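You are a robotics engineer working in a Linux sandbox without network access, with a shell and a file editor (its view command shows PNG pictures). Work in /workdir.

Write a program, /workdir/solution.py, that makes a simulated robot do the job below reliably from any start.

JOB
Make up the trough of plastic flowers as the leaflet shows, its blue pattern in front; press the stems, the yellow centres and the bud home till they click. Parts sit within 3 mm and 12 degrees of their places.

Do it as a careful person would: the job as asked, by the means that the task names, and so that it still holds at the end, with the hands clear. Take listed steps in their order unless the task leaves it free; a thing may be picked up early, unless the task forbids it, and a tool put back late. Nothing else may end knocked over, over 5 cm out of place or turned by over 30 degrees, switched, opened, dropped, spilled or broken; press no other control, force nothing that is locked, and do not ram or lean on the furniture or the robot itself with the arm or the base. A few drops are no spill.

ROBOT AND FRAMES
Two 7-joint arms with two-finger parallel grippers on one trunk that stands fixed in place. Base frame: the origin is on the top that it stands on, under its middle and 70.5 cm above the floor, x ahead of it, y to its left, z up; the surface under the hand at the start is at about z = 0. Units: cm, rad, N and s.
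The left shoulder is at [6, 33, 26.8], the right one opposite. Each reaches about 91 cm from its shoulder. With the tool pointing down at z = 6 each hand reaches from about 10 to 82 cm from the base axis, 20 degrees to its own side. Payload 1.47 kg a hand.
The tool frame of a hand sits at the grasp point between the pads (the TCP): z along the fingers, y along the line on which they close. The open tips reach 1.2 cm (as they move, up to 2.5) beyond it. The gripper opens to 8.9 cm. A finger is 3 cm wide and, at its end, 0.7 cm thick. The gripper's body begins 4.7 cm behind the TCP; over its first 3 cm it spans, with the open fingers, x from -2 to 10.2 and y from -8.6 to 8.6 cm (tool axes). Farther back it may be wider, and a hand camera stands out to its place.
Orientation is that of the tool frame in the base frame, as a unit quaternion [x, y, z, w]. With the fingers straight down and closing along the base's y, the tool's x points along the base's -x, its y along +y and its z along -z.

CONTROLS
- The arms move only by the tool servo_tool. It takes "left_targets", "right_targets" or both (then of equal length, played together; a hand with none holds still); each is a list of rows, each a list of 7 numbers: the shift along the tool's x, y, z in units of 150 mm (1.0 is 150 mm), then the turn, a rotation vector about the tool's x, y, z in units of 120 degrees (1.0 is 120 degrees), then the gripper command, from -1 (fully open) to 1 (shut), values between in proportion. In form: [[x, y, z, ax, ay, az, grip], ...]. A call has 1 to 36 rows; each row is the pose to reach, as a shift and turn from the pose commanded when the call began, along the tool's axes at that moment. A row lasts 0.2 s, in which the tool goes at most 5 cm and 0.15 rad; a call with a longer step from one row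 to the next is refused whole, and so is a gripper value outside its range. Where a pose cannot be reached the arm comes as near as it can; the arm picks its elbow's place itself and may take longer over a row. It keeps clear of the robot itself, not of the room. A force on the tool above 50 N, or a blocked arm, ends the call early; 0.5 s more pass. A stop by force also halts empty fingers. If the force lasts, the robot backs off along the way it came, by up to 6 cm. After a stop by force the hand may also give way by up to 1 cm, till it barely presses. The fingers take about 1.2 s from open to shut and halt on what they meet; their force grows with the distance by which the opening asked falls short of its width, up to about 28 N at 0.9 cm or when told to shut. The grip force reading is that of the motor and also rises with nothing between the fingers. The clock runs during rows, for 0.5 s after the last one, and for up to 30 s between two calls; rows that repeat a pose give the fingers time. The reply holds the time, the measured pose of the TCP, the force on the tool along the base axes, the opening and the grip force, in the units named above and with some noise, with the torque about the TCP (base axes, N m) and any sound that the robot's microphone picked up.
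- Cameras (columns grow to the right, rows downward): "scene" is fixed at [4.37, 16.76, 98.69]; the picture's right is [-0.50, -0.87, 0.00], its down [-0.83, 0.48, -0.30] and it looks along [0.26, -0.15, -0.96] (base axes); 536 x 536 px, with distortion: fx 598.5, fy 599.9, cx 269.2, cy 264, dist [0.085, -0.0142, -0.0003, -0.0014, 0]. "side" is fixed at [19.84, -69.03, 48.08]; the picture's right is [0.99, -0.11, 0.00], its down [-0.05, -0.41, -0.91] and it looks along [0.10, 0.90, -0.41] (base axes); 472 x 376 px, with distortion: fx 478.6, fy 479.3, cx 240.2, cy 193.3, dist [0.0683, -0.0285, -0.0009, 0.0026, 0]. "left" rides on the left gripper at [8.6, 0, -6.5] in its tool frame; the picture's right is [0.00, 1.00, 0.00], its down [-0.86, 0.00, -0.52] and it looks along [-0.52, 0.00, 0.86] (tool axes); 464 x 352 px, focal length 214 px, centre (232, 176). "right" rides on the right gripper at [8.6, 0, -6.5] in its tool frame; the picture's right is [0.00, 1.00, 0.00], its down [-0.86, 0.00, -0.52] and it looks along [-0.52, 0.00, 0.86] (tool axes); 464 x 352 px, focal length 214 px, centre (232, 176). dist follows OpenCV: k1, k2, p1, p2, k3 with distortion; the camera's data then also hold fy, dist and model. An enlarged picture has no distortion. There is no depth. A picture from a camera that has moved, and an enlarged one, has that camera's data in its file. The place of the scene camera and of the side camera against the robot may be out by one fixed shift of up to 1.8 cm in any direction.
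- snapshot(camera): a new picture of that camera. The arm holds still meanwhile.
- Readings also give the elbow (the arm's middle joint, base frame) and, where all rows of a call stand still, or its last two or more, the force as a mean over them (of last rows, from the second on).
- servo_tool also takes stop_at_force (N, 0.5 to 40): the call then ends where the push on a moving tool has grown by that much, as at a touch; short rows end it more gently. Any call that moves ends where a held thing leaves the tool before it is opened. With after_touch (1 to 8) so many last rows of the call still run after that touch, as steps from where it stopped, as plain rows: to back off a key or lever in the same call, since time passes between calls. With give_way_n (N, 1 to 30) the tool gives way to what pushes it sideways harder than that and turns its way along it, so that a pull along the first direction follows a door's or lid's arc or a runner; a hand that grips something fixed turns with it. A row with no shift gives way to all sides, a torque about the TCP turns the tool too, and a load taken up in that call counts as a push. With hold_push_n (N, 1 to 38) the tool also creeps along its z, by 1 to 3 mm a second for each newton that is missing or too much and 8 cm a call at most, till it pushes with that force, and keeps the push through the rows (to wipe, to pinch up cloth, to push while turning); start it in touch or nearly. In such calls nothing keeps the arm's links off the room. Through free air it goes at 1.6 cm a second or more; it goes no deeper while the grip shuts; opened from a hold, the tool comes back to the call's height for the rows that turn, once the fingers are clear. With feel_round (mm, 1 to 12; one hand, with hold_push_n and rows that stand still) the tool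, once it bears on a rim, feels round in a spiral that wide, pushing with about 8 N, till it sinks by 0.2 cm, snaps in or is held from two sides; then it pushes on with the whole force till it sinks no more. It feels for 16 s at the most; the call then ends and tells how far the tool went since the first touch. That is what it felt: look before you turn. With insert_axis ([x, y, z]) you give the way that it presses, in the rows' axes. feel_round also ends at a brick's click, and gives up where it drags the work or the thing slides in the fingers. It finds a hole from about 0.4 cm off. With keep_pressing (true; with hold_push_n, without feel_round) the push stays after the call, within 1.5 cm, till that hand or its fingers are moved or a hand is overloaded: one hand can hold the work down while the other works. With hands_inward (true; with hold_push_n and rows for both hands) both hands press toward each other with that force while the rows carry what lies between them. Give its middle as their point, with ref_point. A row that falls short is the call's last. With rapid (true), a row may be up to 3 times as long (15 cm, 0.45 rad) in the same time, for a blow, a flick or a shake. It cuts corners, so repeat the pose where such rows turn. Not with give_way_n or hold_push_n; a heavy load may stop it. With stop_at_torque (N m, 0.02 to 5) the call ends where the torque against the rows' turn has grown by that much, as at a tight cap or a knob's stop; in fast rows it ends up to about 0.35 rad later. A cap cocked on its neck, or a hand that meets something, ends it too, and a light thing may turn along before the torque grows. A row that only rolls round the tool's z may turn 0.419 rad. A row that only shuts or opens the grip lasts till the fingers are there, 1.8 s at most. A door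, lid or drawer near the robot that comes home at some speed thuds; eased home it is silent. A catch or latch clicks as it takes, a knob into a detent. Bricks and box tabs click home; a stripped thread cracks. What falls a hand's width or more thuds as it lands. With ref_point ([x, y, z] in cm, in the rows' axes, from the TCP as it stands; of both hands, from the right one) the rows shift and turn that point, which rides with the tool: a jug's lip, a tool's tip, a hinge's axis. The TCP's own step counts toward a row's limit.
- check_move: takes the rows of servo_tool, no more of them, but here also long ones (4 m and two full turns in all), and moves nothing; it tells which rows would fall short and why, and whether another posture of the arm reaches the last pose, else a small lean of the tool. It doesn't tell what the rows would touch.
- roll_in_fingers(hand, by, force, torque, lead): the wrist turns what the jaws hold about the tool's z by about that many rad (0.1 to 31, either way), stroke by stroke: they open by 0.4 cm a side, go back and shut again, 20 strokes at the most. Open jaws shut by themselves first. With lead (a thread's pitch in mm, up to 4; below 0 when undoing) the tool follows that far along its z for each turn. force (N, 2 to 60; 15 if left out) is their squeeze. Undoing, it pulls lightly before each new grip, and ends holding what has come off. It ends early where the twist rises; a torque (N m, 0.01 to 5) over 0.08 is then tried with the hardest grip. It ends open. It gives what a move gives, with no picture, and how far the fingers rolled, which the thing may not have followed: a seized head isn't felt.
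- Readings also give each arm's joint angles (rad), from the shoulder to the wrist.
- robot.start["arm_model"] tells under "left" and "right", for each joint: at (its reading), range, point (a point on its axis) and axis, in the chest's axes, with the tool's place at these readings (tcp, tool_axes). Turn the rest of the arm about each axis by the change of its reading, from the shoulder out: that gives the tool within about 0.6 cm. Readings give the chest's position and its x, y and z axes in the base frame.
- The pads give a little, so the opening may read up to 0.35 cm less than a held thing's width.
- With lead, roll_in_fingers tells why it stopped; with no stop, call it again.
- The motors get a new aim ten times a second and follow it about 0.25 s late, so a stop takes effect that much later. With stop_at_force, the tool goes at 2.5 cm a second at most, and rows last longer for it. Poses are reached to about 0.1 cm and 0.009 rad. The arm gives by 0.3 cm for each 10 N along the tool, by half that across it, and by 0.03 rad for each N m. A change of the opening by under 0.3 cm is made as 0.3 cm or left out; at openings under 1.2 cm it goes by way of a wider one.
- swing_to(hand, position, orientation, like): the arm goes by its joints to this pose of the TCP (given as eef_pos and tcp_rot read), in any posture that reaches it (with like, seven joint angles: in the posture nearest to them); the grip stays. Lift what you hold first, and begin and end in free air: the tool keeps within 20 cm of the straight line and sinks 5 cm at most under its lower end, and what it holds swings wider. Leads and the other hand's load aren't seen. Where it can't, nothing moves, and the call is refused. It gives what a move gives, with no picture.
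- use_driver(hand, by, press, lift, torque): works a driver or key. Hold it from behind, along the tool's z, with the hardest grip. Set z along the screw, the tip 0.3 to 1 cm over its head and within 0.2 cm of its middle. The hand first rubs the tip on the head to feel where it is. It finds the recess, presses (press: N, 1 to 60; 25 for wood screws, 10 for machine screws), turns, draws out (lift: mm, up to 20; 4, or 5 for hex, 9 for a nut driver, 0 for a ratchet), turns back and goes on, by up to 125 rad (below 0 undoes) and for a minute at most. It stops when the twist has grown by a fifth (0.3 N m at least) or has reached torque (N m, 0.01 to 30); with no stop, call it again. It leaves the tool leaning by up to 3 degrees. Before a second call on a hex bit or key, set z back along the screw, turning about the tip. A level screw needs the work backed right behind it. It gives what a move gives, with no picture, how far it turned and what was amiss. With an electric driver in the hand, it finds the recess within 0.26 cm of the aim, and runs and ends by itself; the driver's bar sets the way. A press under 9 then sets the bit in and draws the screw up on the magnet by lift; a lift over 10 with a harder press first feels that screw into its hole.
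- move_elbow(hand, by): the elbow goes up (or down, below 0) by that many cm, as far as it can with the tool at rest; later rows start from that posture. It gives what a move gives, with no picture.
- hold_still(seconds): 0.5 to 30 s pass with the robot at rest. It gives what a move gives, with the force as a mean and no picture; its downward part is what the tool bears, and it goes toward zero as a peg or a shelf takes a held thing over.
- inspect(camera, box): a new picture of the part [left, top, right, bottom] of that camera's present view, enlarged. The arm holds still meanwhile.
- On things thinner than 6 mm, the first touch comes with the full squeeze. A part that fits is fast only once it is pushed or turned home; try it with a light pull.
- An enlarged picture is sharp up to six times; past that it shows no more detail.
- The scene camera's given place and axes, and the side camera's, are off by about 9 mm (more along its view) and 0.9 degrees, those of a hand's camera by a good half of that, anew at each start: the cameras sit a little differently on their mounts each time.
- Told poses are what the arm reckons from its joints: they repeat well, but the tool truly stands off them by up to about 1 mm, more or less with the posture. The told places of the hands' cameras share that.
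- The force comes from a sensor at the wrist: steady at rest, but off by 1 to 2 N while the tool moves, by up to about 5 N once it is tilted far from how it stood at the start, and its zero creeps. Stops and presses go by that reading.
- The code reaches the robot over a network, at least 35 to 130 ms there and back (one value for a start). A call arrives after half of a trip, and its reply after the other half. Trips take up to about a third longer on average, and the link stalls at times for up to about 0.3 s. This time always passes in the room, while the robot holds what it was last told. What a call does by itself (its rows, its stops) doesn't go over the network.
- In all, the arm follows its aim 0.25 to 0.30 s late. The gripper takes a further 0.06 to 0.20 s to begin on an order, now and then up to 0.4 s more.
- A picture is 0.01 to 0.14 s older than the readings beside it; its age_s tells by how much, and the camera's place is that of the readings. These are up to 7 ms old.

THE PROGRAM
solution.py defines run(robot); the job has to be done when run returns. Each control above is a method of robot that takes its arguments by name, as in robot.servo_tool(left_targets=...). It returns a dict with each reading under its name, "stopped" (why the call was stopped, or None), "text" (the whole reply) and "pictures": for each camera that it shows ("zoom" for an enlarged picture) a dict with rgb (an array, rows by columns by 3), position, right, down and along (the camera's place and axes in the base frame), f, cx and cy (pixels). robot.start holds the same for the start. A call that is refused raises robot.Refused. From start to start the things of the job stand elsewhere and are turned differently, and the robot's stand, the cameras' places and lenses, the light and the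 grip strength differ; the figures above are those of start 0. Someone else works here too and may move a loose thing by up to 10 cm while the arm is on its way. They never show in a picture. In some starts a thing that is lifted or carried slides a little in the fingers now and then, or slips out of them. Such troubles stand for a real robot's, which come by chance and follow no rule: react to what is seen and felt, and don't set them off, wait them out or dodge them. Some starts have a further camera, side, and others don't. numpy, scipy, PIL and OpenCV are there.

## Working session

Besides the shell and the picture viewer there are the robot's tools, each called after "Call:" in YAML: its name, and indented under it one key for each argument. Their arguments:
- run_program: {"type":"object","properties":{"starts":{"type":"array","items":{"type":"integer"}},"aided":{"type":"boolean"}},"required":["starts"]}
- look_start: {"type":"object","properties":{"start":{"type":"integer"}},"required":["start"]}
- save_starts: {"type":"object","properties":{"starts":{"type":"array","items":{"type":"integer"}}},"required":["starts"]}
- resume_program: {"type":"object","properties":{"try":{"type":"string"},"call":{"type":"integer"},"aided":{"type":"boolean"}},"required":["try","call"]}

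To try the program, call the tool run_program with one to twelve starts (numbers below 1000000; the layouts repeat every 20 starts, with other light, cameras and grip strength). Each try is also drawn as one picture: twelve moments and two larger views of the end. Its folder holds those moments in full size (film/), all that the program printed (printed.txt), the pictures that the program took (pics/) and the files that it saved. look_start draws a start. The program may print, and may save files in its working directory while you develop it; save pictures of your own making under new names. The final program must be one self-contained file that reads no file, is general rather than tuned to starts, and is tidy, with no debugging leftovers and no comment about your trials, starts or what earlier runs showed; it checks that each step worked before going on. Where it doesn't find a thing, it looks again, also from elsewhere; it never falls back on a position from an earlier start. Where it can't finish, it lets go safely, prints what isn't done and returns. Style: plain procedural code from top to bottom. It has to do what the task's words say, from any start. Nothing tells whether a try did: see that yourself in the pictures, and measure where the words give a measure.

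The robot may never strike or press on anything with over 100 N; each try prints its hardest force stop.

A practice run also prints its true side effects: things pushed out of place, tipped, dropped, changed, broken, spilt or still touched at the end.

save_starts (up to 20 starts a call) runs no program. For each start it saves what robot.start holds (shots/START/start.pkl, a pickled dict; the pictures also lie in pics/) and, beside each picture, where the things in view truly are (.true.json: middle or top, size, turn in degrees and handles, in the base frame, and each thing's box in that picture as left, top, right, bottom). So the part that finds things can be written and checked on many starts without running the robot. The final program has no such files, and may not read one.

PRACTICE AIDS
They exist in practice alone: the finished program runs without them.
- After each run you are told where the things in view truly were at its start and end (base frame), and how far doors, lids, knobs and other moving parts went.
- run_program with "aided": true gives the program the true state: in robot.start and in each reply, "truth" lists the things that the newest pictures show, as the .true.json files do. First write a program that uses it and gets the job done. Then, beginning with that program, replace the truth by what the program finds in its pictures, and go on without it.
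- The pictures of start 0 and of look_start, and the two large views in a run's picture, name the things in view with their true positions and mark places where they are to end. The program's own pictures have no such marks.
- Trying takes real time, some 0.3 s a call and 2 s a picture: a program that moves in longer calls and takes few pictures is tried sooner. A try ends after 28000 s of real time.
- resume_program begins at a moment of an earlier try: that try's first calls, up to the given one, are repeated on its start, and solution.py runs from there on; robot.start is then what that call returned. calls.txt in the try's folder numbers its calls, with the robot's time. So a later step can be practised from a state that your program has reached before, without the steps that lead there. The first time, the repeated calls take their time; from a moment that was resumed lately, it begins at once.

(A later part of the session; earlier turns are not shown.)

```bash
cd /workdir && cat src/20_mesh.py src/25_shapes.py src/40_see.py
```

```text
# ---------------------------------------------------------------- shapes

def grid_faces(rows, columns, closed):
    index = np.arange(rows * columns).reshape(rows, columns)
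    if closed:
        index = np.c_[index, index[:, 0]]
    a, b, c, d = (part.ravel() for part in (index[:-1, :-1], index[:-1, 1:], index[1:, 1:], index[1:, :-1]))
    return np.r_[np.c_[a, b, c], np.c_[a, c, d]]


def lathe(profile, sides=20):
    """A round piece from (radius, height) pairs."""
    angles = np.arange(sides) * 2 * np.pi / sides
    points = [(r * np.cos(a), r * np.sin(a), z) for r, z in profile for a in angles]
    return [(np.array(points), grid_faces(len(profile), sides, True))]


def slab(profile, corner, pose=np.eye(4)):
    """A box-like piece with cut corners from (half length, half width, height) rings."""
    points = []
    for x, y, z in profile:
        cut = min(corner, x / 2, y / 2)
        half = [(x, y - cut, z), (x - cut, y, z), (cut - x, y, z), (-x, y - cut, z)]
        points += half + [(-u, -v, w) for u, v, w in half]
    return [(carry(pose, points), grid_faces(len(profile), 8, True))]


def brick(x, y, low, high, corner=0.02, pose=np.eye(4)):
    return slab([(0.01, 0.01, low), (x, y, low), (x, y, high), (0.01, 0.01, high)], corner, pose)


def hub(radius, height):
    return lathe([(0.01, 0), (radius, 0), (radius, height), (0.01, height)])


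def petals(count, ribs):
    """A ring of petals. A rib is radius, height, half width, and how far its ends lie in and up."""
    points = [(r - inward * a * a, half * a, z + rise * a * a)
              for r, z, half, inward, rise in ribs for a in np.linspace(-1, 1, 5)]
    return [(carry(turned('z', 360 * k / count), points), grid_faces(len(ribs), 5, False)) for k in range(count)]


def thinned(points, step):
    return points[np.unique(np.round(points / step) @ [1e8, 1e4, 1], return_index=True)[1]]


def surface(pieces, step):
    """Points all over the pieces, about a step apart."""
    cloud = []
    for points, faces in pieces:
        for a, b, c in points[faces]:
            n, m, o = (int(np.linalg.norm(side) / step) + 2 for side in (a - b, b - c, c - a))
            a, b, c = (a, b, c) if n <= min(m, o) else (b, c, a) if m <= o else (c, a, b)
            cloud.append(np.linspace(np.linspace(a, b, min(n, m, o)), c, max(n, m, o)).reshape(-1, 3))
    return thinned(np.vstack(cloud), step)


def shape(pieces, unseen=(), step=0.22, **facts):
    """Join pieces to one mesh. Unseen pieces have another colour: they only take up room."""
    starts = np.cumsum([0] + [len(points) for points, _ in pieces])
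    points = np.vstack([points for points, _ in pieces])
    faces = np.vstack([faces + start for (_, faces), start in zip(pieces, starts)])
    sides = {}
    for k, face in enumerate(faces):
        for a, b in zip(face, np.roll(face, 1)):
            sides.setdefault((min(a, b), max(a, b)), []).append(k)
    cloud = surface([*pieces, *unseen], step)
    middle = np.array([0, 0, (cloud[:, 2].min() + cloud[:, 2].max()) / 2])
    return dict(pieces=pieces, points=points, faces=faces, edges=np.array(list(sides)), cloud=cloud, middle=middle,
                beside=np.array([(pair[0], pair[-1]) for pair in sides.values()]), height=cloud[:, 2].max(),
                radius=np.linalg.norm(cloud - middle, axis=1).max(), **facts)


FOOT = [(0.01, 0), (0.38, 0), (0.49, 0.15), (0.49, 3.7)]
COLLAR = 4.06
PIN = 3.65
SOIL = 6.2
ROUND = 15
RODS = ('short', 'long', 'medium', 'bud')   # in the order of their holes
HOLES = np.array([[-7.5, 0, SOIL], [0, 0, SOIL], [7.5, 0, SOIL], [4.0, 2.4, SOIL]])
BLOOMS = ('red', 'pink', 'orange')
# The lines of the leaflet, in its order: kind, colour and hole.
LEAFLET = ([(RODS[hole], 'green', hole) for hole in (0, 2, 1)]
           + [(kind, 'green', hole) for kind in ('leaf', 'calyx') for hole in (0, 2, 1)]
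           + [(kind, BLOOMS[hole], hole) for kind in ('large', 'small') for hole in (0, 2, 1)]
           + [('centre', 'yellow', hole) for hole in (0, 2, 1)] + [('bud', 'green', 3)])
STACK = dict(calyx=0, large=1.16, small=1.76, centre=2.36)   # heights on the pin
FOOT_DEPTH = 2.5


def stem(length):
    shaft = [(0.7, 3.85), (0.7, COLLAR), (0.42, COLLAR), (0.42, length - PIN)]
    pin = [(0.26, length - PIN), (0.26, length - 0.12), (0.19, length), (0.01, length)]
    return shape(lathe(FOOT + shaft + pin, 14), period=ROUND)


def pads(gap):
    """The ends of the fingers in the tool frame."""
    pieces = []
    for side in (0, 180):
        pose = turned('z', side) @ frame([0.06 * (1 - side / 90), gap / 2, tip_reach(gap) - 2.03]) @ turned('x', -90)
        pieces += brick(1.5, 1.95, 0, 0.2, 0.28, pose) + brick(1.5, 2.06, 0.2, 0.7, 0.18, pose) + brick(0.72, 1.3, 0.7, 1.39, 0.35, pose)
    return shape(pieces)


SHAPES = dict(
    board=shape(brick(14.5, 27, 0, 0.8, pose=frame([3, 0, 0])), step=2),
    rack=shape(brick(2, 9.5, 0, 3)),
    trough=shape(slab([(10.4, 3.75, 0), (10.75, 4.1, 6.8), (10.4, 3.75, 6.8), (10.4, 3.75, SOIL), (0.01, 0.01, SOIL)], 0.6), period=360),
    short=stem(11.8), medium=stem(14.8), long=stem(17.8),
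    bud=shape(lathe(FOOT + [(0.36, 3.7), (0.36, 14.8), (0.75, 15.33), (0.8, 15.93), (0.01, 15.93)], 14),
              lathe([(0.8, 15.93), (0.98, 16.64), (0.81, 17.62), (0.19, 18.54), (0.01, 18.54)]), period=ROUND),
    leaf=shape(hub(0.79, 1.37) + petals(2, [
        [0.66, 0.52, 0.21, 0.02, -0.11], [1.21, 0.92, 0.94, -0.11, 0.12], [1.73, 1.18, 1.15, -0.03, 0.18],
        [2.35, 1.45, 1.09, 0.05, 0.2], [3.01, 1.62, 0.72, 0.09, 0.12], [3.61, 1.53, 0.12, 0.02, 0.03]]), period=180),
    calyx=shape(hub(0.8, 1.16) + petals(5, [
        [0.56, 0.66, 0.11, 0.04, 0.05], [0.92, 0.78, 0.41, -0.07, 0.09], [1.19, 0.88, 0.47, -0.04, 0.05],
        [1.5, 0.99, 0.42, -0.05, 0], [1.79, 1.02, 0.3, 0.08, 0.01]]), period=72),
    large=shape(hub(0.61, 0.6) + petals(6, [
        [0.55, 0.22, 0.3, 0.08, 0], [1.61, 0.48, 0.84, 0.15, -0.04], [2.49, 0.73, 1.22, 0.39, -0.11],
        [2.67, 1.01, 1.39, 0.38, -0.06], [2.82, 1.63, 1.18, 0.2, -0.09], [2.94, 2.06, 0.84, 0.12, 0.03],
        [3.0, 2.27, 0.43, 0.06, 0.01]]), period=60),
    small=shape(hub(0.61, 0.6) + petals(5, [
        [0.55, 0.2, 0.33, 0.11, 0], [1.29, 0.35, 0.78, 0.24, -0.03], [1.72, 0.45, 1.05, 0.35, -0.04],
        [1.85, 0.83, 1.14, 0.35, -0.09], [1.98, 1.43, 0.92, 0.26, 0.1], [2.04, 1.78, 0.65, 0.11, -0.07],
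        [2.06, 1.86, 0.28, 0.05, 0.01]]), period=72),
    centre=shape(lathe([(0.01, 0), (0.805, 0), (0.805, 1.57), (0.4, 1.99), (0.01, 1.99)]), period=ROUND))


# ---------------------------------------------------------------- seeing

LENS = frame([8.63, 0, -6.52]) @ turned('y', -31.15) @ turned('z', 90)
# Each colour is a stretch of (log red/green, log green/blue), from pale to deep.
HUES = [('green', (-0.17, 0.20), (-0.80, 1.00)), ('green', (-0.30, 0.27), (-1.00, 0.78)),
        ('red', (0.55, 0.04), (1.50, -0.03)), ('pink', (0.27, -0.15), (1.30, -0.70)),
        ('orange', (0.33, 0.62), (0.85, 1.20)), ('yellow', (0.09, 0.72), (0.13, 1.60)),
        ('wood', (0.09, 0.20), (0.15, 0.42)), ('grey', (0.02, 0.00), (-0.08, 0.03)),
        ('room', (-0.20, 0.05), (-0.70, 0.22)), ('room', (-0.25, -0.08), (-1.40, -0.30))]
COLOURS = ('green', 'red', 'pink', 'orange', 'yellow')
WOOD = np.array([0.13, 0.28])
SHARP = 0.15
NEAR = (0.35, 0.3, 0.2, 0.12, 0.08)   # how far a fit searches, round by round, from a good guess


def chroma(rgb):
    logs = np.log(rgb + 10.)
    return logs[..., :2] - logs[..., 1:]


def colour_cast(rgb):
    """How far the board's colour in this picture lies from its usual one."""
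    values = chroma(rgb[::3, ::3].astype(np.float32))[rgb[::3, ::3].max(2) > 50]
    middle = WOOD
    for _ in range(10):
        near = values[np.linalg.norm(values - middle, axis=1) < 0.13]
        if len(near) < 300:
            return np.zeros(2)
        middle = near.mean(0)
    return middle - WOOD


def likeness(view, colour):
    """For each pixel, from 0 to 1, how surely it has this colour."""
    if colour not in view['maps']:
        smooth = view['smooth']
        light = smooth.mean(2)
        usual = np.percentile(light[::4, ::4], 70)
        if colour == 'dark':
            lead = (0.58 * usual - light) / (0.05 * usual + 1)
        else:
            glare = np.clip((smooth[..., :2].min(2, keepdims=True) - 220) / 26, 0, 1)
            values = (chroma(smooth) - view['cast'].astype(np.float32)) * (1 + glare * np.float32([0, 1.8]))
            own, other = np.full((2, *light.shape), 9, np.float32)
            for name, pale, deep in HUES:
                x, y = values[..., 0] - pale[0], values[..., 1] - pale[1]
                dx, dy = deep[0] - pale[0], deep[1] - pale[1]
                share = np.clip((x * dx + y * dy) / (dx * dx + dy * dy), 0, 1)
                nearest = own if name == colour else other
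                np.minimum(nearest, np.hypot(x - share * dx, y - share * dy), out=nearest)
            lead = np.minimum((other - own) / 0.035, (smooth.max(2) - 14) / 3)
            if colour == 'yellow':
                lead = np.where(glare[..., 0] > 0, np.maximum(lead, 0), lead)
        view['maps'][colour] = (0.5 + 0.5 * np.tanh(lead / 2)).astype(np.float32)
    return view['maps'][colour]


def as_view(picture, hand=None):
    told = frame(picture['position'], np.array([picture['right'], picture['down'], picture['along']]).T)
    if hand:
        axes = Rotation.from_matrix([tool(hand)[:3, :3], (told @ inv(LENS))[:3, :3]]).mean().as_matrix()
        told = frame(tool(hand)[:3, 3], axes) @ LENS
    return dict(hand=hand, told=told, f=picture['f'], centre=np.array([picture['cx'], picture['cy']]) - 0.5,
                size=np.array(picture['rgb'].shape[1::-1]), maps={}, dist=picture.get('dist', (0, 0)),
                smooth=cv2.GaussianBlur(picture['rgb'].astype(np.float32), (0, 0), 0.9),
                cast=ARMS[hand]['cast'] if hand else colour_cast(picture['rgb']),
                gap=opening(hand) if hand else None)


def view_from(hand, pose):
    """The whole view that the hand's camera would have with the tool at this pose."""
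    return dict(ARMS[hand]['view'], told=pose @ LENS, gap=opening(hand))


def look(hand, points=None, margin=1.0):
    """A new view from the hand's camera, enlarged to these points and a margin round them."""
    if not NOW['settled']:
        order('hold_still', seconds=0.5)
    if points is None:
        return as_view(order('snapshot', camera=hand)['pictures'][hand], hand)
    whole = view_from(hand, tool(hand))
    spots, depth = pixels(whole, points)
    rim = (margin * whole['f'] / depth)[:, None]
    low, high = np.clip((spots - rim).min(0), 0, whole['size']), np.clip((spots + rim).max(0), 0, whole['size'])
    half = whole['size'] * np.clip(((high - low) / whole['size']).max(), 1 / 6, 0.99) / 2
    middle = np.clip((low + high) / 2, half, whole['size'] - half)
    box = np.round(np.r_[middle - half, middle + half]).astype(int).tolist()
    return as_view(order('inspect', camera=hand, box=box)['pictures']['zoom'], hand)


def eye(view):
    """The camera's true pose, from the told one and its measured seat on the hand."""
    return view['told'] @ ARMS[view['hand']]['mount'] if view['hand'] else view['told']


def tool_in(view):
    return view['told'] @ inv(LENS)


def in_tool(view):
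    """The same view with the tool frame as its world, for what rides with the hand."""
    return dict(view, told=LENS)


def pixels(view, points):
    """Where points fall in a view, and their depth."""
    seen = carry(inv(eye(view)), points)
    depth = np.maximum(seen[..., 2], 0.5)
    flat = seen[..., :2] / depth[..., None]
    square = np.minimum((flat ** 2).sum(-1, keepdims=True), 2)
    return flat * (1 + view['dist'][0] * square + view['dist'][1] * square ** 2) * view['f'] + view['centre'], depth


def within(view, spots, border=0):
    return ((spots > border) & (spots < view['size'] - 1 - border)).all(-1)


def sample(image, spots):
    return cv2.remap(image, np.clip(spots, -9, 9999).astype(np.float32), None, cv2.INTER_LINEAR)


def silhouette(view, form, pose, scale=1.0):
    spots = (pixels(view, carry(pose, form['points']))[0] + 0.5) * scale - 0.5
    mask = np.zeros((view['size'][::-1] * scale).astype(int), np.uint8)
    for corners in np.round(np.clip(spots, -2e4, 2e4) * 8).astype(np.int32)[form['faces']]:
        cv2.fillConvexPoly(mask, corners, 1, shift=3)
    return mask


def outline(view, form, pose, count=200):
    """Points of a shape that lie on its outline in a view, and the outward directions there."""
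    spots = pixels(view, carry(pose, form['points']))[0]
    a, b, c = spots[form['faces']].transpose(1, 0, 2)
    facing = (b - a)[:, 0] * (c - a)[:, 1] > (b - a)[:, 1] * (c - a)[:, 0]
    one, two = form['beside'].T
    edges = form['edges'][(facing[one] != facing[two]) | (one == two)]
    lines = spots[edges[:, 1]] - spots[edges[:, 0]]
    ends = np.r_[0, np.cumsum(np.minimum(np.linalg.norm(lines, axis=1), 3000))]
    marks = np.arange(0.5, ends[-1], 2.5)
    k = np.searchsorted(ends, marks) - 1
    share = ((marks - ends[k]) / (ends[k + 1] - ends[k]))[:, None]
    points = form['points'][edges[k, 0]] * (1 - share) + form['points'][edges[k, 1]] * share
    spots, across = pixels(view, carry(pose, points))[0], unit(lines[k] @ [[0, 1], [-1, 0]])
    keep = np.flatnonzero(within(view, spots, 7))
    mask = silhouette(view, form, pose)
    left, right = (mask[tuple(np.round(spots[keep] + s * across[keep]).astype(int).T[::-1])].astype(int) for s in (-2, 2))
    across[keep] *= (left - right)[:, None]
    keep = keep[left != right]
    keep = keep[np.linspace(0, len(keep) - 1, min(count, len(keep))).astype(int)]
    return points[keep], across[keep]


def finger_zones(gap):
    tip, y = tip_reach(gap), gap / 2
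    zones = [(frame([0, 0, -12]), (3, 5.3, 7.7))]
    for side in (1, -1):
        zones += [(frame([0, side * (y + 0.35), tip - 2.05]), (1.56, 0.41, 2.11)),
                  (frame([0, side * (y + 1.0), tip - 2.4]), (0.81, 0.36, 1.76)),
                  (frame([0, side * (y + 2.2), tip - 7]), (2.15, 2.1, 3.15))]
    return zones


def in_sight(view, points, others=(), zones=(), fingers=True):
    """Which points the camera sees past its own fingers, the points of other things and zones."""
    spots, depth = pixels(view, points)
    free = within(view, spots, 1)
    if 'blind' in view:
        free[free] = view['blind'][tuple(spots[free].round().astype(int).T[::-1])] == 0
    if fingers and view['hand']:
        zones = [*zones, *((tool_in(view) @ pose, half) for pose, half in finger_zones(view['gap']))]
    for pose, half in zones:
        origin = carry(inv(pose), eye(view)[:3, 3])
        rays = carry(inv(pose), points) - origin + 1e-9
        a, b = (-np.array(half) - origin) / rays, (half - origin) / rays
        enter, leave = np.minimum(a, b).max(-1), np.maximum(a, b).min(-1)
        free &= ~((enter < leave) & (enter < 1) & (leave > 0))
    if len(others) and free.any():
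        cell = 0.15 * view['f'] / np.median(depth[free])
        near, theirs = pixels(view, others)
        shown = within(view, near, -cell)
        nearest = np.full((view['size'] / cell).astype(int) + 4, 999, np.float32)
        np.minimum.at(nearest, tuple((near[shown] / cell + 1).astype(int).T), theirs[shown])
        nearest = cv2.erode(nearest, np.ones((3, 3)))
        free[free] = nearest[tuple((spots[free] / cell + 1).astype(int).T)] > depth[free] - 0.2
    return free


def blind_to(view, things):
    """The same view without the places where these things are, be they in front or behind."""
    blind = np.zeros(view['size'][::-1], np.uint8)
    for thing in things:
        form = SHAPES[thing['kind']]
        spot, depth = pixels(view, carry(thing['pose'], form['middle']))
        if depth > 3 and within(view, spot, -2 * form['radius'] * view['f'] / depth):
            width = 2 * int(0.22 * view['f'] / depth + 1.5) + 1
            blind |= cv2.dilate(silhouette(view, form, thing['pose']), np.ones((width, width)))
    return dict(view, blind=blind)


def find_edges(view, colour, spots, across, reach, any_edge):
    """How far out from each spot the colour ends, in pixels, and whether it plainly does.

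    With any_edge, a sharp change of shade counts too, though for less.
    """
    steps = np.arange(-reach - 5, reach + 6)
    line = spots[:, None] + steps[:, None] * across[:, None]
    aside = across[:, None] @ [[0, 1], [-1, 0]]
    shade = sum(sample(view['smooth'], line + s * aside) for s in (-1, 0, 1)) / 3
    slope = np.linalg.norm(np.gradient(np.sqrt(shade + 20), axis=1), axis=2)
    alike = ndimage.uniform_filter1d(sample(likeness(view, colour), line), 3, axis=1)
    drop = alike[:, 1:-9] - alike[:, 9:-1]
    if colour == 'green':
        vivid = ndimage.uniform_filter1d(np.linalg.norm(chroma(shade), axis=2), 3, axis=1)
        drop = np.maximum(drop, alike[:, 1:-9] * (vivid[:, 1:-9] - vivid[:, 9:-1]))
    drop = np.maximum(drop, 0.35 * any_edge * (slope[:, 5:-5] > SHARP))
    peak = (slope[:, 5:-5] >= slope[:, 4:-6]) & (slope[:, 5:-5] >= slope[:, 6:-4])
    score = peak * np.sqrt(slope[:, 5:-5]) * (drop > 0.3) * drop * within(view, line[:, 5:-5], 5) / (1 + (steps[5:-5] / reach) ** 2)
    rows, best = np.arange(len(spots)), score.argmax(1)
    before, at, after = (slope[rows, best + 5 + s] for s in (-1, 0, 1))
    return best - reach + np.clip((after - before) / (2 * (2 * at - before - after) + 1e-6), -0.5, 0.5), score.max(1) > 0


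def fit(form, colour, pose, views, others=(), doubt=(1, 1, 1, 20, 20, 20), reaches=(0.7, 0.5, 0.3, 0.2, 0.12, 0.08),
        fingers=True, pivot=None, stretch=1e-4, any_edge=False):
    """Move a shape till its outline lies on the edges of its colour in all the views.

    doubt is how far off the given pose may be along and about the axes of the pivot, a frame on the shape,
    and stretch how far off its size may be. Returns the pose and the share of the visible outline that was found.
    """
    pivot = frame(form['middle']) if pivot is None else pivot
    start, change, drift = pose @ pivot, np.zeros(7), np.zeros((len(views), 2))
    prior = 1 / np.r_[doubt[:3], np.radians(doubt[3:]), stretch, [0.025] * drift.size] ** 2

    def placed(by):
        return nudged(start, by[:6]) @ np.diag([*[1 + by[6]] * 3, 1]) @ inv(pivot)

    found = 0.
    for reach in reaches:
        rows, gaps, weights, good, total = [], [], [], 0, 0
        now, varied = placed(change), [placed(change + step) for step in np.eye(7) * 1e-4]
        for k, view in enumerate(views):
            points, across = outline(view, form, now)
            free = in_sight(view, carry(now, points), others, fingers=fingers)
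            points, across = points[free], across[free]
            if len(points) < 8:
                continue
            spots, depth = pixels(view, carry(now, points))
            size = depth / view['f']
            gap, plain = find_edges(view, colour, spots + drift[k] / size[:, None], across, int(np.clip(reach / size.mean(), 2, 70)), any_edge)
            row = np.zeros((len(points), len(prior)))
            for j, other in enumerate(varied):
                row[:, j] = ((pixels(view, carry(other, points))[0] - spots) * across).sum(1) * size / 1e-4
            row[:, 7 + 2 * k:9 + 2 * k] = across
            rows.append(row[plain])
            gaps.append((gap * size)[plain])
            weights.append(np.full(plain.sum(), 40 / max(len(points), 60) / (0.012 + 0.2 * size.mean()) ** 2))
            good += (plain & (abs(gap) * size < 0.04 + size)).sum()
            total += len(points)
        if not total or sum(map(len, gaps)) < 8:
            return pose, 0.
        rows, gaps, weights = np.vstack(rows), np.concatenate(gaps), np.concatenate(weights)
        step, state = np.zeros(len(prior)), np.r_[change, drift.ravel()]
        for width in reach * np.array([0.6, 0.4, 0.25, 0.2]):
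            trust = weights / (1 + ((gaps - rows @ step) / width) ** 2) ** 2
            step = np.linalg.solve(rows.T * trust @ rows + np.diag(prior), rows.T * trust @ gaps - prior * state)
        change, drift, found = change + step[:7], drift + step[7:].reshape(-1, 2), good / total
    return nudged(start, change[:6]) @ inv(pivot), found
```

```bash
cd /workdir && cat src/50_survey.py src/55_find.py src/58_places.py
```

```text
# ---------------------------------------------------------------- finding the bench and the trough

def level_grid(middle, half, step, height):
    x, y = np.meshgrid(*(m + step * np.arange(-round(h / step), round(h / step) + 1) for m, h in zip(middle, half)), indexing='ij')
    return np.stack([x, y, np.full(x.shape, float(height))], -1)


def votes(view, colour, grid, others=(), zones=()):
    """For each point of a grid: 1 where the view shows the colour, -1 where not, 0 where hidden."""
    return (2 * sample(likeness(view, colour), pixels(view, grid)[0]) - 1) * in_sight(view, grid, others, zones)


def best_match(grid, layers, reach, yaws):
    """The level pose at which patterns, functions of x and y, best match their maps of votes."""
    step = grid[1, 0, 0] - grid[0, 0, 0]
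    patch = level_grid((0, 0), (reach, reach), step, 0)
    best = (-np.inf, None)
    for yaw in yaws:
        x, y, _ = np.moveaxis(carry(turned('z', -yaw), patch), -1, 0)
        score = sum(cv2.filter2D(found.astype(np.float32), -1, pattern(x, y).astype(np.float32), borderType=cv2.BORDER_CONSTANT)
                    for found, pattern in layers) * step ** 2
        if score.max() > best[0]:
            best = score.max(), frame(grid.reshape(-1, 3)[score.argmax()]) @ turned('z', yaw)
    return best


def find_bench(views):
    """The bench frame, from the wooden board's outline."""
    grid = level_grid((38, 10), (40, 65), 0.7, BOARD_TOP)
    wood = sum(votes(view, 'wood', grid) + 0.5 * sum(votes(view, colour, grid) + in_sight(view, grid) for colour in COLOURS)
               for view in views)

    def board(x, y):
        out = np.maximum(abs(x - 3) - 14.5, abs(y) - 27)
        return np.where(out < 0, np.where(out > -3, 1, 0.3), np.where(out < 3, -1, 0))

    score, pose = best_match(grid, [(np.clip(wood, -1, 1), board)], 37, range(-20, 21, 2))
    if score < 350:
        raise Trouble('the board was not found')
    return shifted(pose, -BOARD_TOP * UP)


def find_trough(views, others=()):
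    """The trough's pose to about half a centimetre, from its rim and the rings round its holes."""
    grid = level_grid(NOW['bench'][:2, 3], (28, 36), 0.25, BOARD_TOP + SOIL)
    zones = on_bench(FURNITURE)
    wood = sum(votes(view, 'wood', grid + 0.3 * UP, others, zones) for view in views) / len(views)
    dark = sum(votes(view, 'dark', grid, others, zones) for view in views) / len(views)

    def rim(x, y):
        out = np.maximum(abs(x) - 10.58, abs(y) - 3.92)
        return np.where(abs(out) < 0.22, -1.0, 0) + np.where((out < -0.5) & (out > -1.4), 0.5, 0)

    def rings(x, y):
        near = np.min([np.hypot(x - a, y - b) for a, b, _ in HOLES], axis=0)
        return np.where(near < 0.7, 2.0, 0) - np.where((near > 1) & (near < 1.4), 1.0, 0)

    score, pose = best_match(grid, [(wood, rim), (dark, rings)], 12, range(0, 360, 3))
    return shifted(pose, -SOIL * UP), score


def ring_spots(view, trough):
    """For each empty hole that the view shows, its number and its place in the picture."""
    radius = np.linalg.norm(level_grid((0, 0), (1.1, 1.1), 0.02, 0), axis=2)
    pattern = np.interp(radius, [0.48, 0.56, 0.6, 0.66, 0.76, 0.84], [0.3, 0.75, 0.75, 0.45, 0.45, 1]).astype(np.float32)
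    found = []
    for k, hole in enumerate(carry(trough, HOLES)):
        grid = level_grid(hole[:2], (2.6, 2.6), 0.02, hole[2])
        light = sample(view['smooth'].mean(2), pixels(view, grid)[0])
        light = np.clip(light, 0.3 * np.median(light), 1.15 * np.median(light))
        score = cv2.matchTemplate(light, pattern, cv2.TM_CCOEFF_NORMED)
        middle = grid[55:-55, 55:-55].reshape(-1, 3)[score.argmax()]
        if score.max() > 0.85 and in_sight(view, level_grid(middle[:2], (1, 1), 1, hole[2])).all():
            found.append((k, pixels(view, middle)[0]))
    return found


def measure_mount(hand, ring_views, finger_views):
    """Find how the camera truly sits on the hand; returns the trough's pose as this hand sees it.

    The rings, seen from places that differ by shifts alone, tell how the camera is turned;
    its own finger pads tell how it is shifted.
    """
    arm = ARMS[hand]
    guess = find_trough(ring_views)[0]
    seen = [(view, k, spot) for view in ring_views for k, spot in ring_spots(view, guess)]
    if len(seen) < 8:
        raise Trouble('the holes of the trough were not found')
    shift = np.zeros(3)

    def misses(x):
        arm['mount'] = nudged(frame(shift), np.r_[0, 0, 0, x[:3]])
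        trough = nudged(guess, x[3:])
        return np.r_[np.ravel([(pixels(view, carry(trough, HOLES[k]))[0] - spot) / view['f'] * 3000 for view, k, spot in seen]),
                     x[:3] / 0.01, x[6:8] / 0.003]

    least_squares(misses, np.zeros(9), loss='cauchy')
    brightest = dict(in_tool(finger_views[0]), smooth=np.max([view['smooth'] for view in finger_views], axis=0), maps={})
    form = pads(brightest['gap'])
    pose, share = max((fit(form, 'dark', frame(depth * LENS[:3, 2]), [brightest], doubt=(2, 2, 2, 0.01, 0.01, 0.01),
                           reaches=(reach, reach, 0.5, 0.4, 0.3, 0.2, 0.1, 0.06), fingers=False)
                       for depth in np.linspace(-2.1, 2.1, 7) for reach in (0.6, 1.3)), key=lambda result: result[1])
    if share < 0.5:
        raise Trouble(f'the {hand} camera does not make out its fingers')
    shift = -pose[:3, 3] @ LENS[:3, :3]
    solved = least_squares(misses, np.zeros(9), loss='cauchy').x
    misses(solved)
    return nudged(guess, solved[3:])


def lookout(hand, x, y, height=38.):
    """The tool pose from which the camera looks down on this place of the bench."""
    axes = downward(205 if hand == 'left' else 170, 18)
    return shifted(axes, carry(NOW['bench'], [x, y, height]) - carry(axes, LENS[:3, 3]))


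def half_of_bench(hand, x):
    """Corners of the patch that a hand's camera searches from the lookouts at this x."""
    y = 15 if hand == 'left' else -15
    return carry(NOW['bench'], [[x + a, y + b, 0] for a in (-13, 15) for b in (-18, 18)])


def go_to_lookouts(hand):
    """Bring the hand to the first of four lookouts over its half of the bench, and list them."""
    park(HANDS[hand == 'left'])
    side = 1 if hand == 'left' else -1
    for aside in (0, 6, 12, 18):
        dx, dy = NOW['chance'].uniform(-1, 1, 2) * min(NOW['whim'], 4)
        places = [(x + dx, side * (y + aside) + dy) for x, y in ((-9, 2), (-9, 15), (7, 15), (7, 2))]
        poses = [lookout(hand, x, y) for x, y in places]
        if len(best_postures(hand, poses, surroundings(hand, all_but()))[0]) and go_to(hand, poses):
            return places
    raise Trouble(f'the {hand} hand cannot get over the bench')


def get_ready():
    """Find the bench in the first pictures and lift the hands clear of it."""
    start = NOW['read']
    read_arms(start)
    for hand in HANDS:
        ARMS[hand]['cast'] = colour_cast(start['pictures'][hand]['rgb'])
        ARMS[hand]['view'] = as_view(start['pictures'][hand], hand)
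    NOW['bench'] = find_bench([as_view(start['pictures']['scene'])] + [ARMS[hand]['view'] for hand in HANDS])
    NOW['unknown'] = [(frame([3, 0, 0]), (18, 27, 10)), (frame([13.5, 0, 0]), (5, 14, 22))]
    choose_parking()
    for hand in HANDS:
        slide(hand, 8 * UP, pace=2)


def survey():
    """Look the bench over with each hand, measuring its camera's seat on the way, and find the trough and the parts."""
    views, wholes = [], []
    for hand in HANDS[::-1]:
        places = go_to_lookouts(hand)
        order('hold_still', seconds=0.5)
        picture = order('snapshot', camera=hand)['pictures'][hand]
        ARMS[hand]['cast'] = colour_cast(picture['rgb'])
        wholes.append(as_view(picture, hand))
        NOW['bench'] = find_bench(wholes)
        trough = find_trough(wholes)[0]
        set_gap(hand, 5)
        ring_views, finger_views = [], []
        for x, y in places:
            glide(hand, lookout(hand, x, y))
            views.append(look(hand, half_of_bench(hand, x), 0))
            ring_views.append(look(hand, carry(trough, HOLES), 4))
            finger_views.append(look(hand, carry(tool(hand), [[1.5, 3.5, 2.4], [1.5, -3.5, 2.4], [-1.5, 0, 2.4]]), 0.8))
        trough = measure_mount(hand, ring_views, finger_views)
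    board = fit(SHAPES['board'], 'wood', NOW['bench'], views + wholes, doubt=(2, 2, 0.01, 0.01, 0.01, 3), reaches=(2, 1.5, 1, 0.6, 0.4))[0]
    NOW['bench'] = board
    THINGS[:] = [dict(kind='trough', colour='grey', pose=frame([*trough[:2, 3], BOARD_TOP]) @ turned('z', heading(trough)))]
    find_rods(views + wholes)
    place_rack()
    NOW['unknown'] = []
    find_parts(views)


# ---------------------------------------------------------------- finding the parts

TOPS = dict(rack=(2, 9.5, 3), trough=(10.75, 4.1, SOIL))


def ground(points, inset=0.25):
    """Height of the table, the board, the rack or the soil under each point."""
    tops = on_bench([BOARD]) + [(thing['pose'], TOPS[thing['kind']]) for thing in all_but() if thing['kind'] in TOPS]
    height = np.zeros(points.shape[:-1])
    for pose, (x, y, z) in tops:
        height = np.maximum(height, (abs(carry(inv(pose), points)[..., :2]) < [x - inset, y - inset]).all(-1) * (pose[2, 3] + z))
    return height


def resting(kind, pose):
    cloud = carry(pose, SHAPES[kind]['cloud'])
    return shifted(pose, (ground(cloud) - cloud[:, 2]).max() * UP)


def middle_of(thing):
    return carry(thing['pose'], SHAPES[thing['kind']]['middle'])


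def attitudes(kind, upright):
    """Ways in which a part may lie, as rotations."""
    period = SHAPES[kind]['period']
    slopes = [90] if kind in RODS else [0] if upright else [0, 18, 36, 54, 72, 90, 108, 126, 144, 162, 180]
    step = 4 if kind in RODS else 20
    angles = [(turn, slope, spin - turn * (period != ROUND)) for slope in slopes
              for turn in np.linspace(0, 360, max(1, round(360 / step * np.sin(np.radians(slope)))), endpoint=False)
              for spin in np.linspace(0, period, round(period / 15), endpoint=False)]
    return Rotation.from_euler('ZYZ', angles, degrees=True).as_matrix()


def likely_poses(kind, colour, place, views, others, axes, count):
    """Of these attitudes, resting near the place, the few whose silhouettes best cover the colour."""
    form, cell = SHAPES[kind], 0.2
    reach = 0.7 * form['radius'] + 0.3
    shifts = level_grid((0, 0), (reach, reach), max(cell, reach / 14), 0).reshape(-1, 3)
    clouds = np.einsum('hij,nj->hni', axes, form['cloud'] - form['middle']) + [*place[:2], 0]
    heights = (ground(clouds[:, ::3], 0.6) - clouds[:, ::3, 2]).max(1)
    clouds[..., 2] += heights[:, None]
    middle = np.r_[place[:2], np.median(heights)]
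    inner, outer = int((form['radius'] + 0.8) / cell), int(1.45 * reach / cell) + 1
    score = np.zeros((len(axes), len(shifts)), np.float32)
    for view in views:
        lens = eye(view)[:3, 3]
        sight, span = unit(middle - lens), np.linalg.norm(middle - lens)
        across = unit(np.cross(sight, eye(view)[:3, 0]))
        plane = np.array([across, np.cross(sight, across)])
        grid = middle + level_grid((0, 0), [(inner + outer) * cell] * 2, cell, 0)[..., :2] @ plane
        windows = np.lib.stride_tricks.sliding_window_view(votes(view, colour, grid, others), [2 * inner + 1] * 2)
        windows = windows[tuple(np.round(shifts @ plane.T / cell).astype(int).T + outer)].reshape(len(shifts), -1)
        cells = (clouds - lens) @ plane.T * (span / cell / ((clouds - lens) @ sight))[..., None]
        cells = np.clip(np.round(cells).astype(int) + inner, 1, 2 * inner - 1)
        masks = np.zeros((len(axes), 2 * inner + 1, 2 * inner + 1), np.uint8)
        masks[np.arange(len(axes))[:, None], cells[..., 0], cells[..., 1]] = 1
        masks = cv2.morphologyEx(masks.reshape(-1, 2 * inner + 1), cv2.MORPH_CLOSE, np.ones((2, 2)), anchor=(0, 0))
        score += masks.reshape(len(axes), -1).astype(np.float32) @ windows.T.astype(np.float32)
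    chosen = []
    for k in np.argsort(-score.max(1)):
        if all(axes[k, :, 2] @ axes[j, :, 2] < 0.87 for j in chosen):
            chosen.append(k)
        if len(chosen) == count:
            break
    return [frame(np.r_[place[:2], heights[k]] + shifts[score[k].argmax()], axes[k]) @ frame(-form['middle']) for k in chosen]


def settled(kind, colour, pose, views, others):
    """Fit a loose part, and keep it to what it rests on; returns its pose and how well it fits."""
    form = SHAPES[kind]
    pose, share = fit(form, colour, pose, views, others, doubt=(0.5, 0.5, 0.5, 15, 15, 15), reaches=(0.5, 0.4, 0.3, 0.2, 0.12))
    middle = carry(pose, form['middle'])
    if form['period'] == ROUND:
        pose = frame(middle) @ turned('z', np.degrees(np.arctan2(pose[1, 2], pose[0, 2]))) @ turned('y', tilt(pose)) @ frame(-form['middle'])
    flat = frame(middle) @ turned('z', heading(pose)) @ frame(-form['middle'])
    if tilt(pose) < 9 and abs(resting(kind, flat)[2, 3] - flat[2, 3]) < 0.4:
        level, found = fit(form, colour, resting(kind, flat), views, others, doubt=(0.5, 0.5, 0.02, 0.5, 0.5, 15), reaches=(0.3, 0.2, 0.12))
        if found > share - 0.08:
            return level, found + 0.04
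    hover = pose[2, 3] - resting(kind, pose)[2, 3]
    return shifted(pose, -hover * UP * (abs(hover) < 0.25)), share - 0.25 * np.clip(abs(hover) - 0.25, 0, 1)


def without(views, colour, *ignored):
    """The views made blind to known things of this colour, and the points of all that may hide a part."""
    things = all_but(*ignored) + [ARMS[hand]['load'] for hand in HANDS if ARMS[hand]['load'] is not None]
    things = [thing for thing in things if not any(thing is other for other in ignored)]
    return [blind_to(view, [thing for thing in things if thing['colour'] == colour]) for view in views], points_of(things)


def identify(kinds, colour, place, views, others):
    """Which of these kinds lies near the place, how, and how well that fits."""
    near = level_grid(place[:2], (2, 2), 0.5, place[2])
    seen = [in_sight(view, near, others).mean() * (view['f'] / pixels(view, place)[1]) ** 0.3 for view in views]
    views = [views[k] for k in np.argsort(seen)[::-1][:4] if seen[k] > 0.5 * max(seen)]
    others = others[np.linalg.norm(others[:, :2] - place[:2], axis=1) < 6 + others[:, 2]]
    best = (None, None, 0.)
    for upright in (True, False):
        for kind in kinds:
            if upright and kind in RODS + ('centre',):
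                continue
            for guess in likely_poses(kind, colour, place, views[:3], others, attitudes(kind, upright), 5):
                best = max(best, (kind, *settled(kind, colour, guess, views, others)), key=lambda result: result[2])
        if best[2] > 0.85 and tilt(best[1]) < 2:
            break
    return best


def missing():
    wanted = [(kind, colour) for kind, colour, _ in LEAFLET]
    for thing in THINGS:
        if (thing['kind'], thing['colour']) in wanted:
            wanted.remove((thing['kind'], thing['colour']))
    return wanted


def find_parts(views):
    """Search the views for the parts whose places are not known, and add them to the things."""
    grid = level_grid(NOW['bench'][:2, 3], (26, 38), 0.25, 0)
    grid[..., 2] = ground(grid) + 0.9
    free = np.min([np.linalg.norm(grid[..., :2] - ARMS[hand]['shoulder'][:2], axis=2) for hand in HANDS], axis=0) > 7
    for colour in COLOURS:
        if not any(own == colour for _, own in missing()):
            continue
        blind, others = without(views, colour)
        ballots = np.array([votes(view, colour, grid, others, on_bench(FURNITURE)) for view in blind])
        vivid = [np.linalg.norm(chroma(sample(view['smooth'], pixels(view, grid)[0])), axis=2) for view in blind]
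        share = (np.maximum(ballots, 0) * np.clip(1.5 * np.array(vivid), 0, 1)).sum(0) / (abs(ballots).sum(0) + 0.5)
        share = ndimage.gaussian_filter(share * free, 2)
        for _ in range(24):
            kinds = sorted({kind for kind, own in missing() if own == colour})
            if not kinds or share.max() < 0.2:
                break
            place = peak = grid.reshape(-1, 3)[share.argmax()]
            for _ in range(4):
                weights = share ** 2 * (np.linalg.norm(grid[..., :2] - place[:2], axis=2) < 2.5)
                place = np.tensordot(weights, grid, 2) / weights.sum()
            kind, pose, found = identify(kinds, colour, place, blind, others)
            spent = np.array([place, peak])
            if found > 0.55:
                THINGS.append(dict(kind=kind, colour=colour, pose=pose, share=found))
                spent = np.vstack([spent, points_of(THINGS[-1:])[:-1]])
                blind, others = without(views, colour)
            share[cKDTree(spent[:, :2]).query(grid[..., :2], distance_upper_bound=1.3)[0] < 1.3] = 0


def find_rods(views):
    """Search for missing stems, and the bud, where they stand upright; tell them by their outlines and heights."""
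    kinds = [kind for kind, _ in missing() if kind in RODS]
    blind, others = without(views, 'green')
    grid = level_grid(carry(NOW['bench'], [3, 0, 0])[:2], (16, 28), 0.2, 0)
    score = ndimage.gaussian_filter(sum(votes(view, 'green', grid + z * UP, others) for view in blind for z in range(5, 13)), 1)
    heights, fits, scores = np.arange(8, 20, 0.25), [], []
    while kinds and len(fits) < len(kinds) + 4 and score.max() > 8:
        place = grid.reshape(-1, 3)[score.argmax()] + BOARD_TOP * UP
        score[np.linalg.norm(grid - place, axis=2) < 3] = 0
        green = sum(votes(view, 'green', place + heights[None, :, None] * UP, others)[0] for view in blind)
        fits.append([fit(SHAPES[kind], 'green', frame(place), blind, others, doubt=(0.3, 0.3, 0.03, 0.5, 0.5, 0.01), reaches=(0.4, 0.3, 0.2))
                     for kind in kinds])
        scores.append([share + green[heights < (14.2 if kind == 'bud' else SHAPES[kind]['height'])].sum() / 300
                       for kind, (_, share) in zip(kinds, fits[-1])])
    for slot, k in zip(*linear_sum_assignment(np.reshape(scores, (len(fits), len(kinds))), maximize=True)):
        if fits[slot][k][1] > 0.3:
            THINGS.append(dict(kind=kinds[k], colour='green', pose=fits[slot][k][0]))


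def place_rack():
    """The rack lies along the row in which the stems and the bud stand at the start."""
    places = np.array([thing['pose'][:3, 3] for thing in THINGS if thing['kind'] in RODS])
    if len(places) < len(RODS):
        raise Trouble('the stems were not all found in their rack')
    along = np.linalg.svd(places - places.mean(0))[2][0]
    THINGS.append(dict(kind='rack', colour='wood', pose=frame([*places.mean(0)[:2], BOARD_TOP]) @ turned('z', np.degrees(np.arctan2(-along[0], along[1])))))


# ---------------------------------------------------------------- the parts' places

def the_trough():
    return next(thing for thing in THINGS if thing['kind'] == 'trough')


def seated(hole=None):
    """What has been put in or over this hole, from the stem up; or over any hole."""
    return sorted((thing for thing in THINGS if 'hole' in thing and hole in (None, thing['hole'])), key=lambda thing: thing['pose'][2, 3])


def in_place(kind, hole):
    return next((thing for thing in seated(hole) if thing['kind'] == kind), None)


def loose_parts():
    return [thing for thing in all_but() if 'hole' not in thing and thing['kind'] not in TOPS]


def seat(kind, hole):
    """The pose in which a part is to end, and how far above that it first meets its hole or pin."""
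    trough = the_trough()['pose']
    stem = trough @ frame(HOLES[hole] - FOOT_DEPTH * UP)
    if kind in RODS:
        return stem, FOOT_DEPTH
    stem = seated(hole)[0]['pose'] if seated(hole) else stem
    length = SHAPES[RODS[hole]]['height']
    height = COLLAR if kind == 'leaf' else length - PIN + STACK[kind]
    return frame(carry(stem, height * UP)) @ turned('z', heading(trough) + 60 * (kind == 'leaf')), length - height


def on_stem(kind, colour, hole, views, others, rises, spins):
    """Fit a part over this hole, starting from these heights above its seat and these turns; returns the best pose and its share."""
    goal = seat(kind, hole)[0]
    return max((fit(SHAPES[kind], colour, frame(rise * UP) @ goal @ turned('z', spin), views, others, doubt=(0.12, 0.12, 0.2, 2, 2, 15),
                    reaches=NEAR, any_edge=True) for rise, spin in product(rises, spins)), key=lambda result: result[1])


def still_to_come(lines=LEAFLET):
    """The parts of these lines that are not in the trough yet, as they will stand there."""
    return [dict(kind=kind, colour=colour, pose=seat(kind, hole)[0]) for kind, colour, hole in lines if not in_place(kind, hole)]
```

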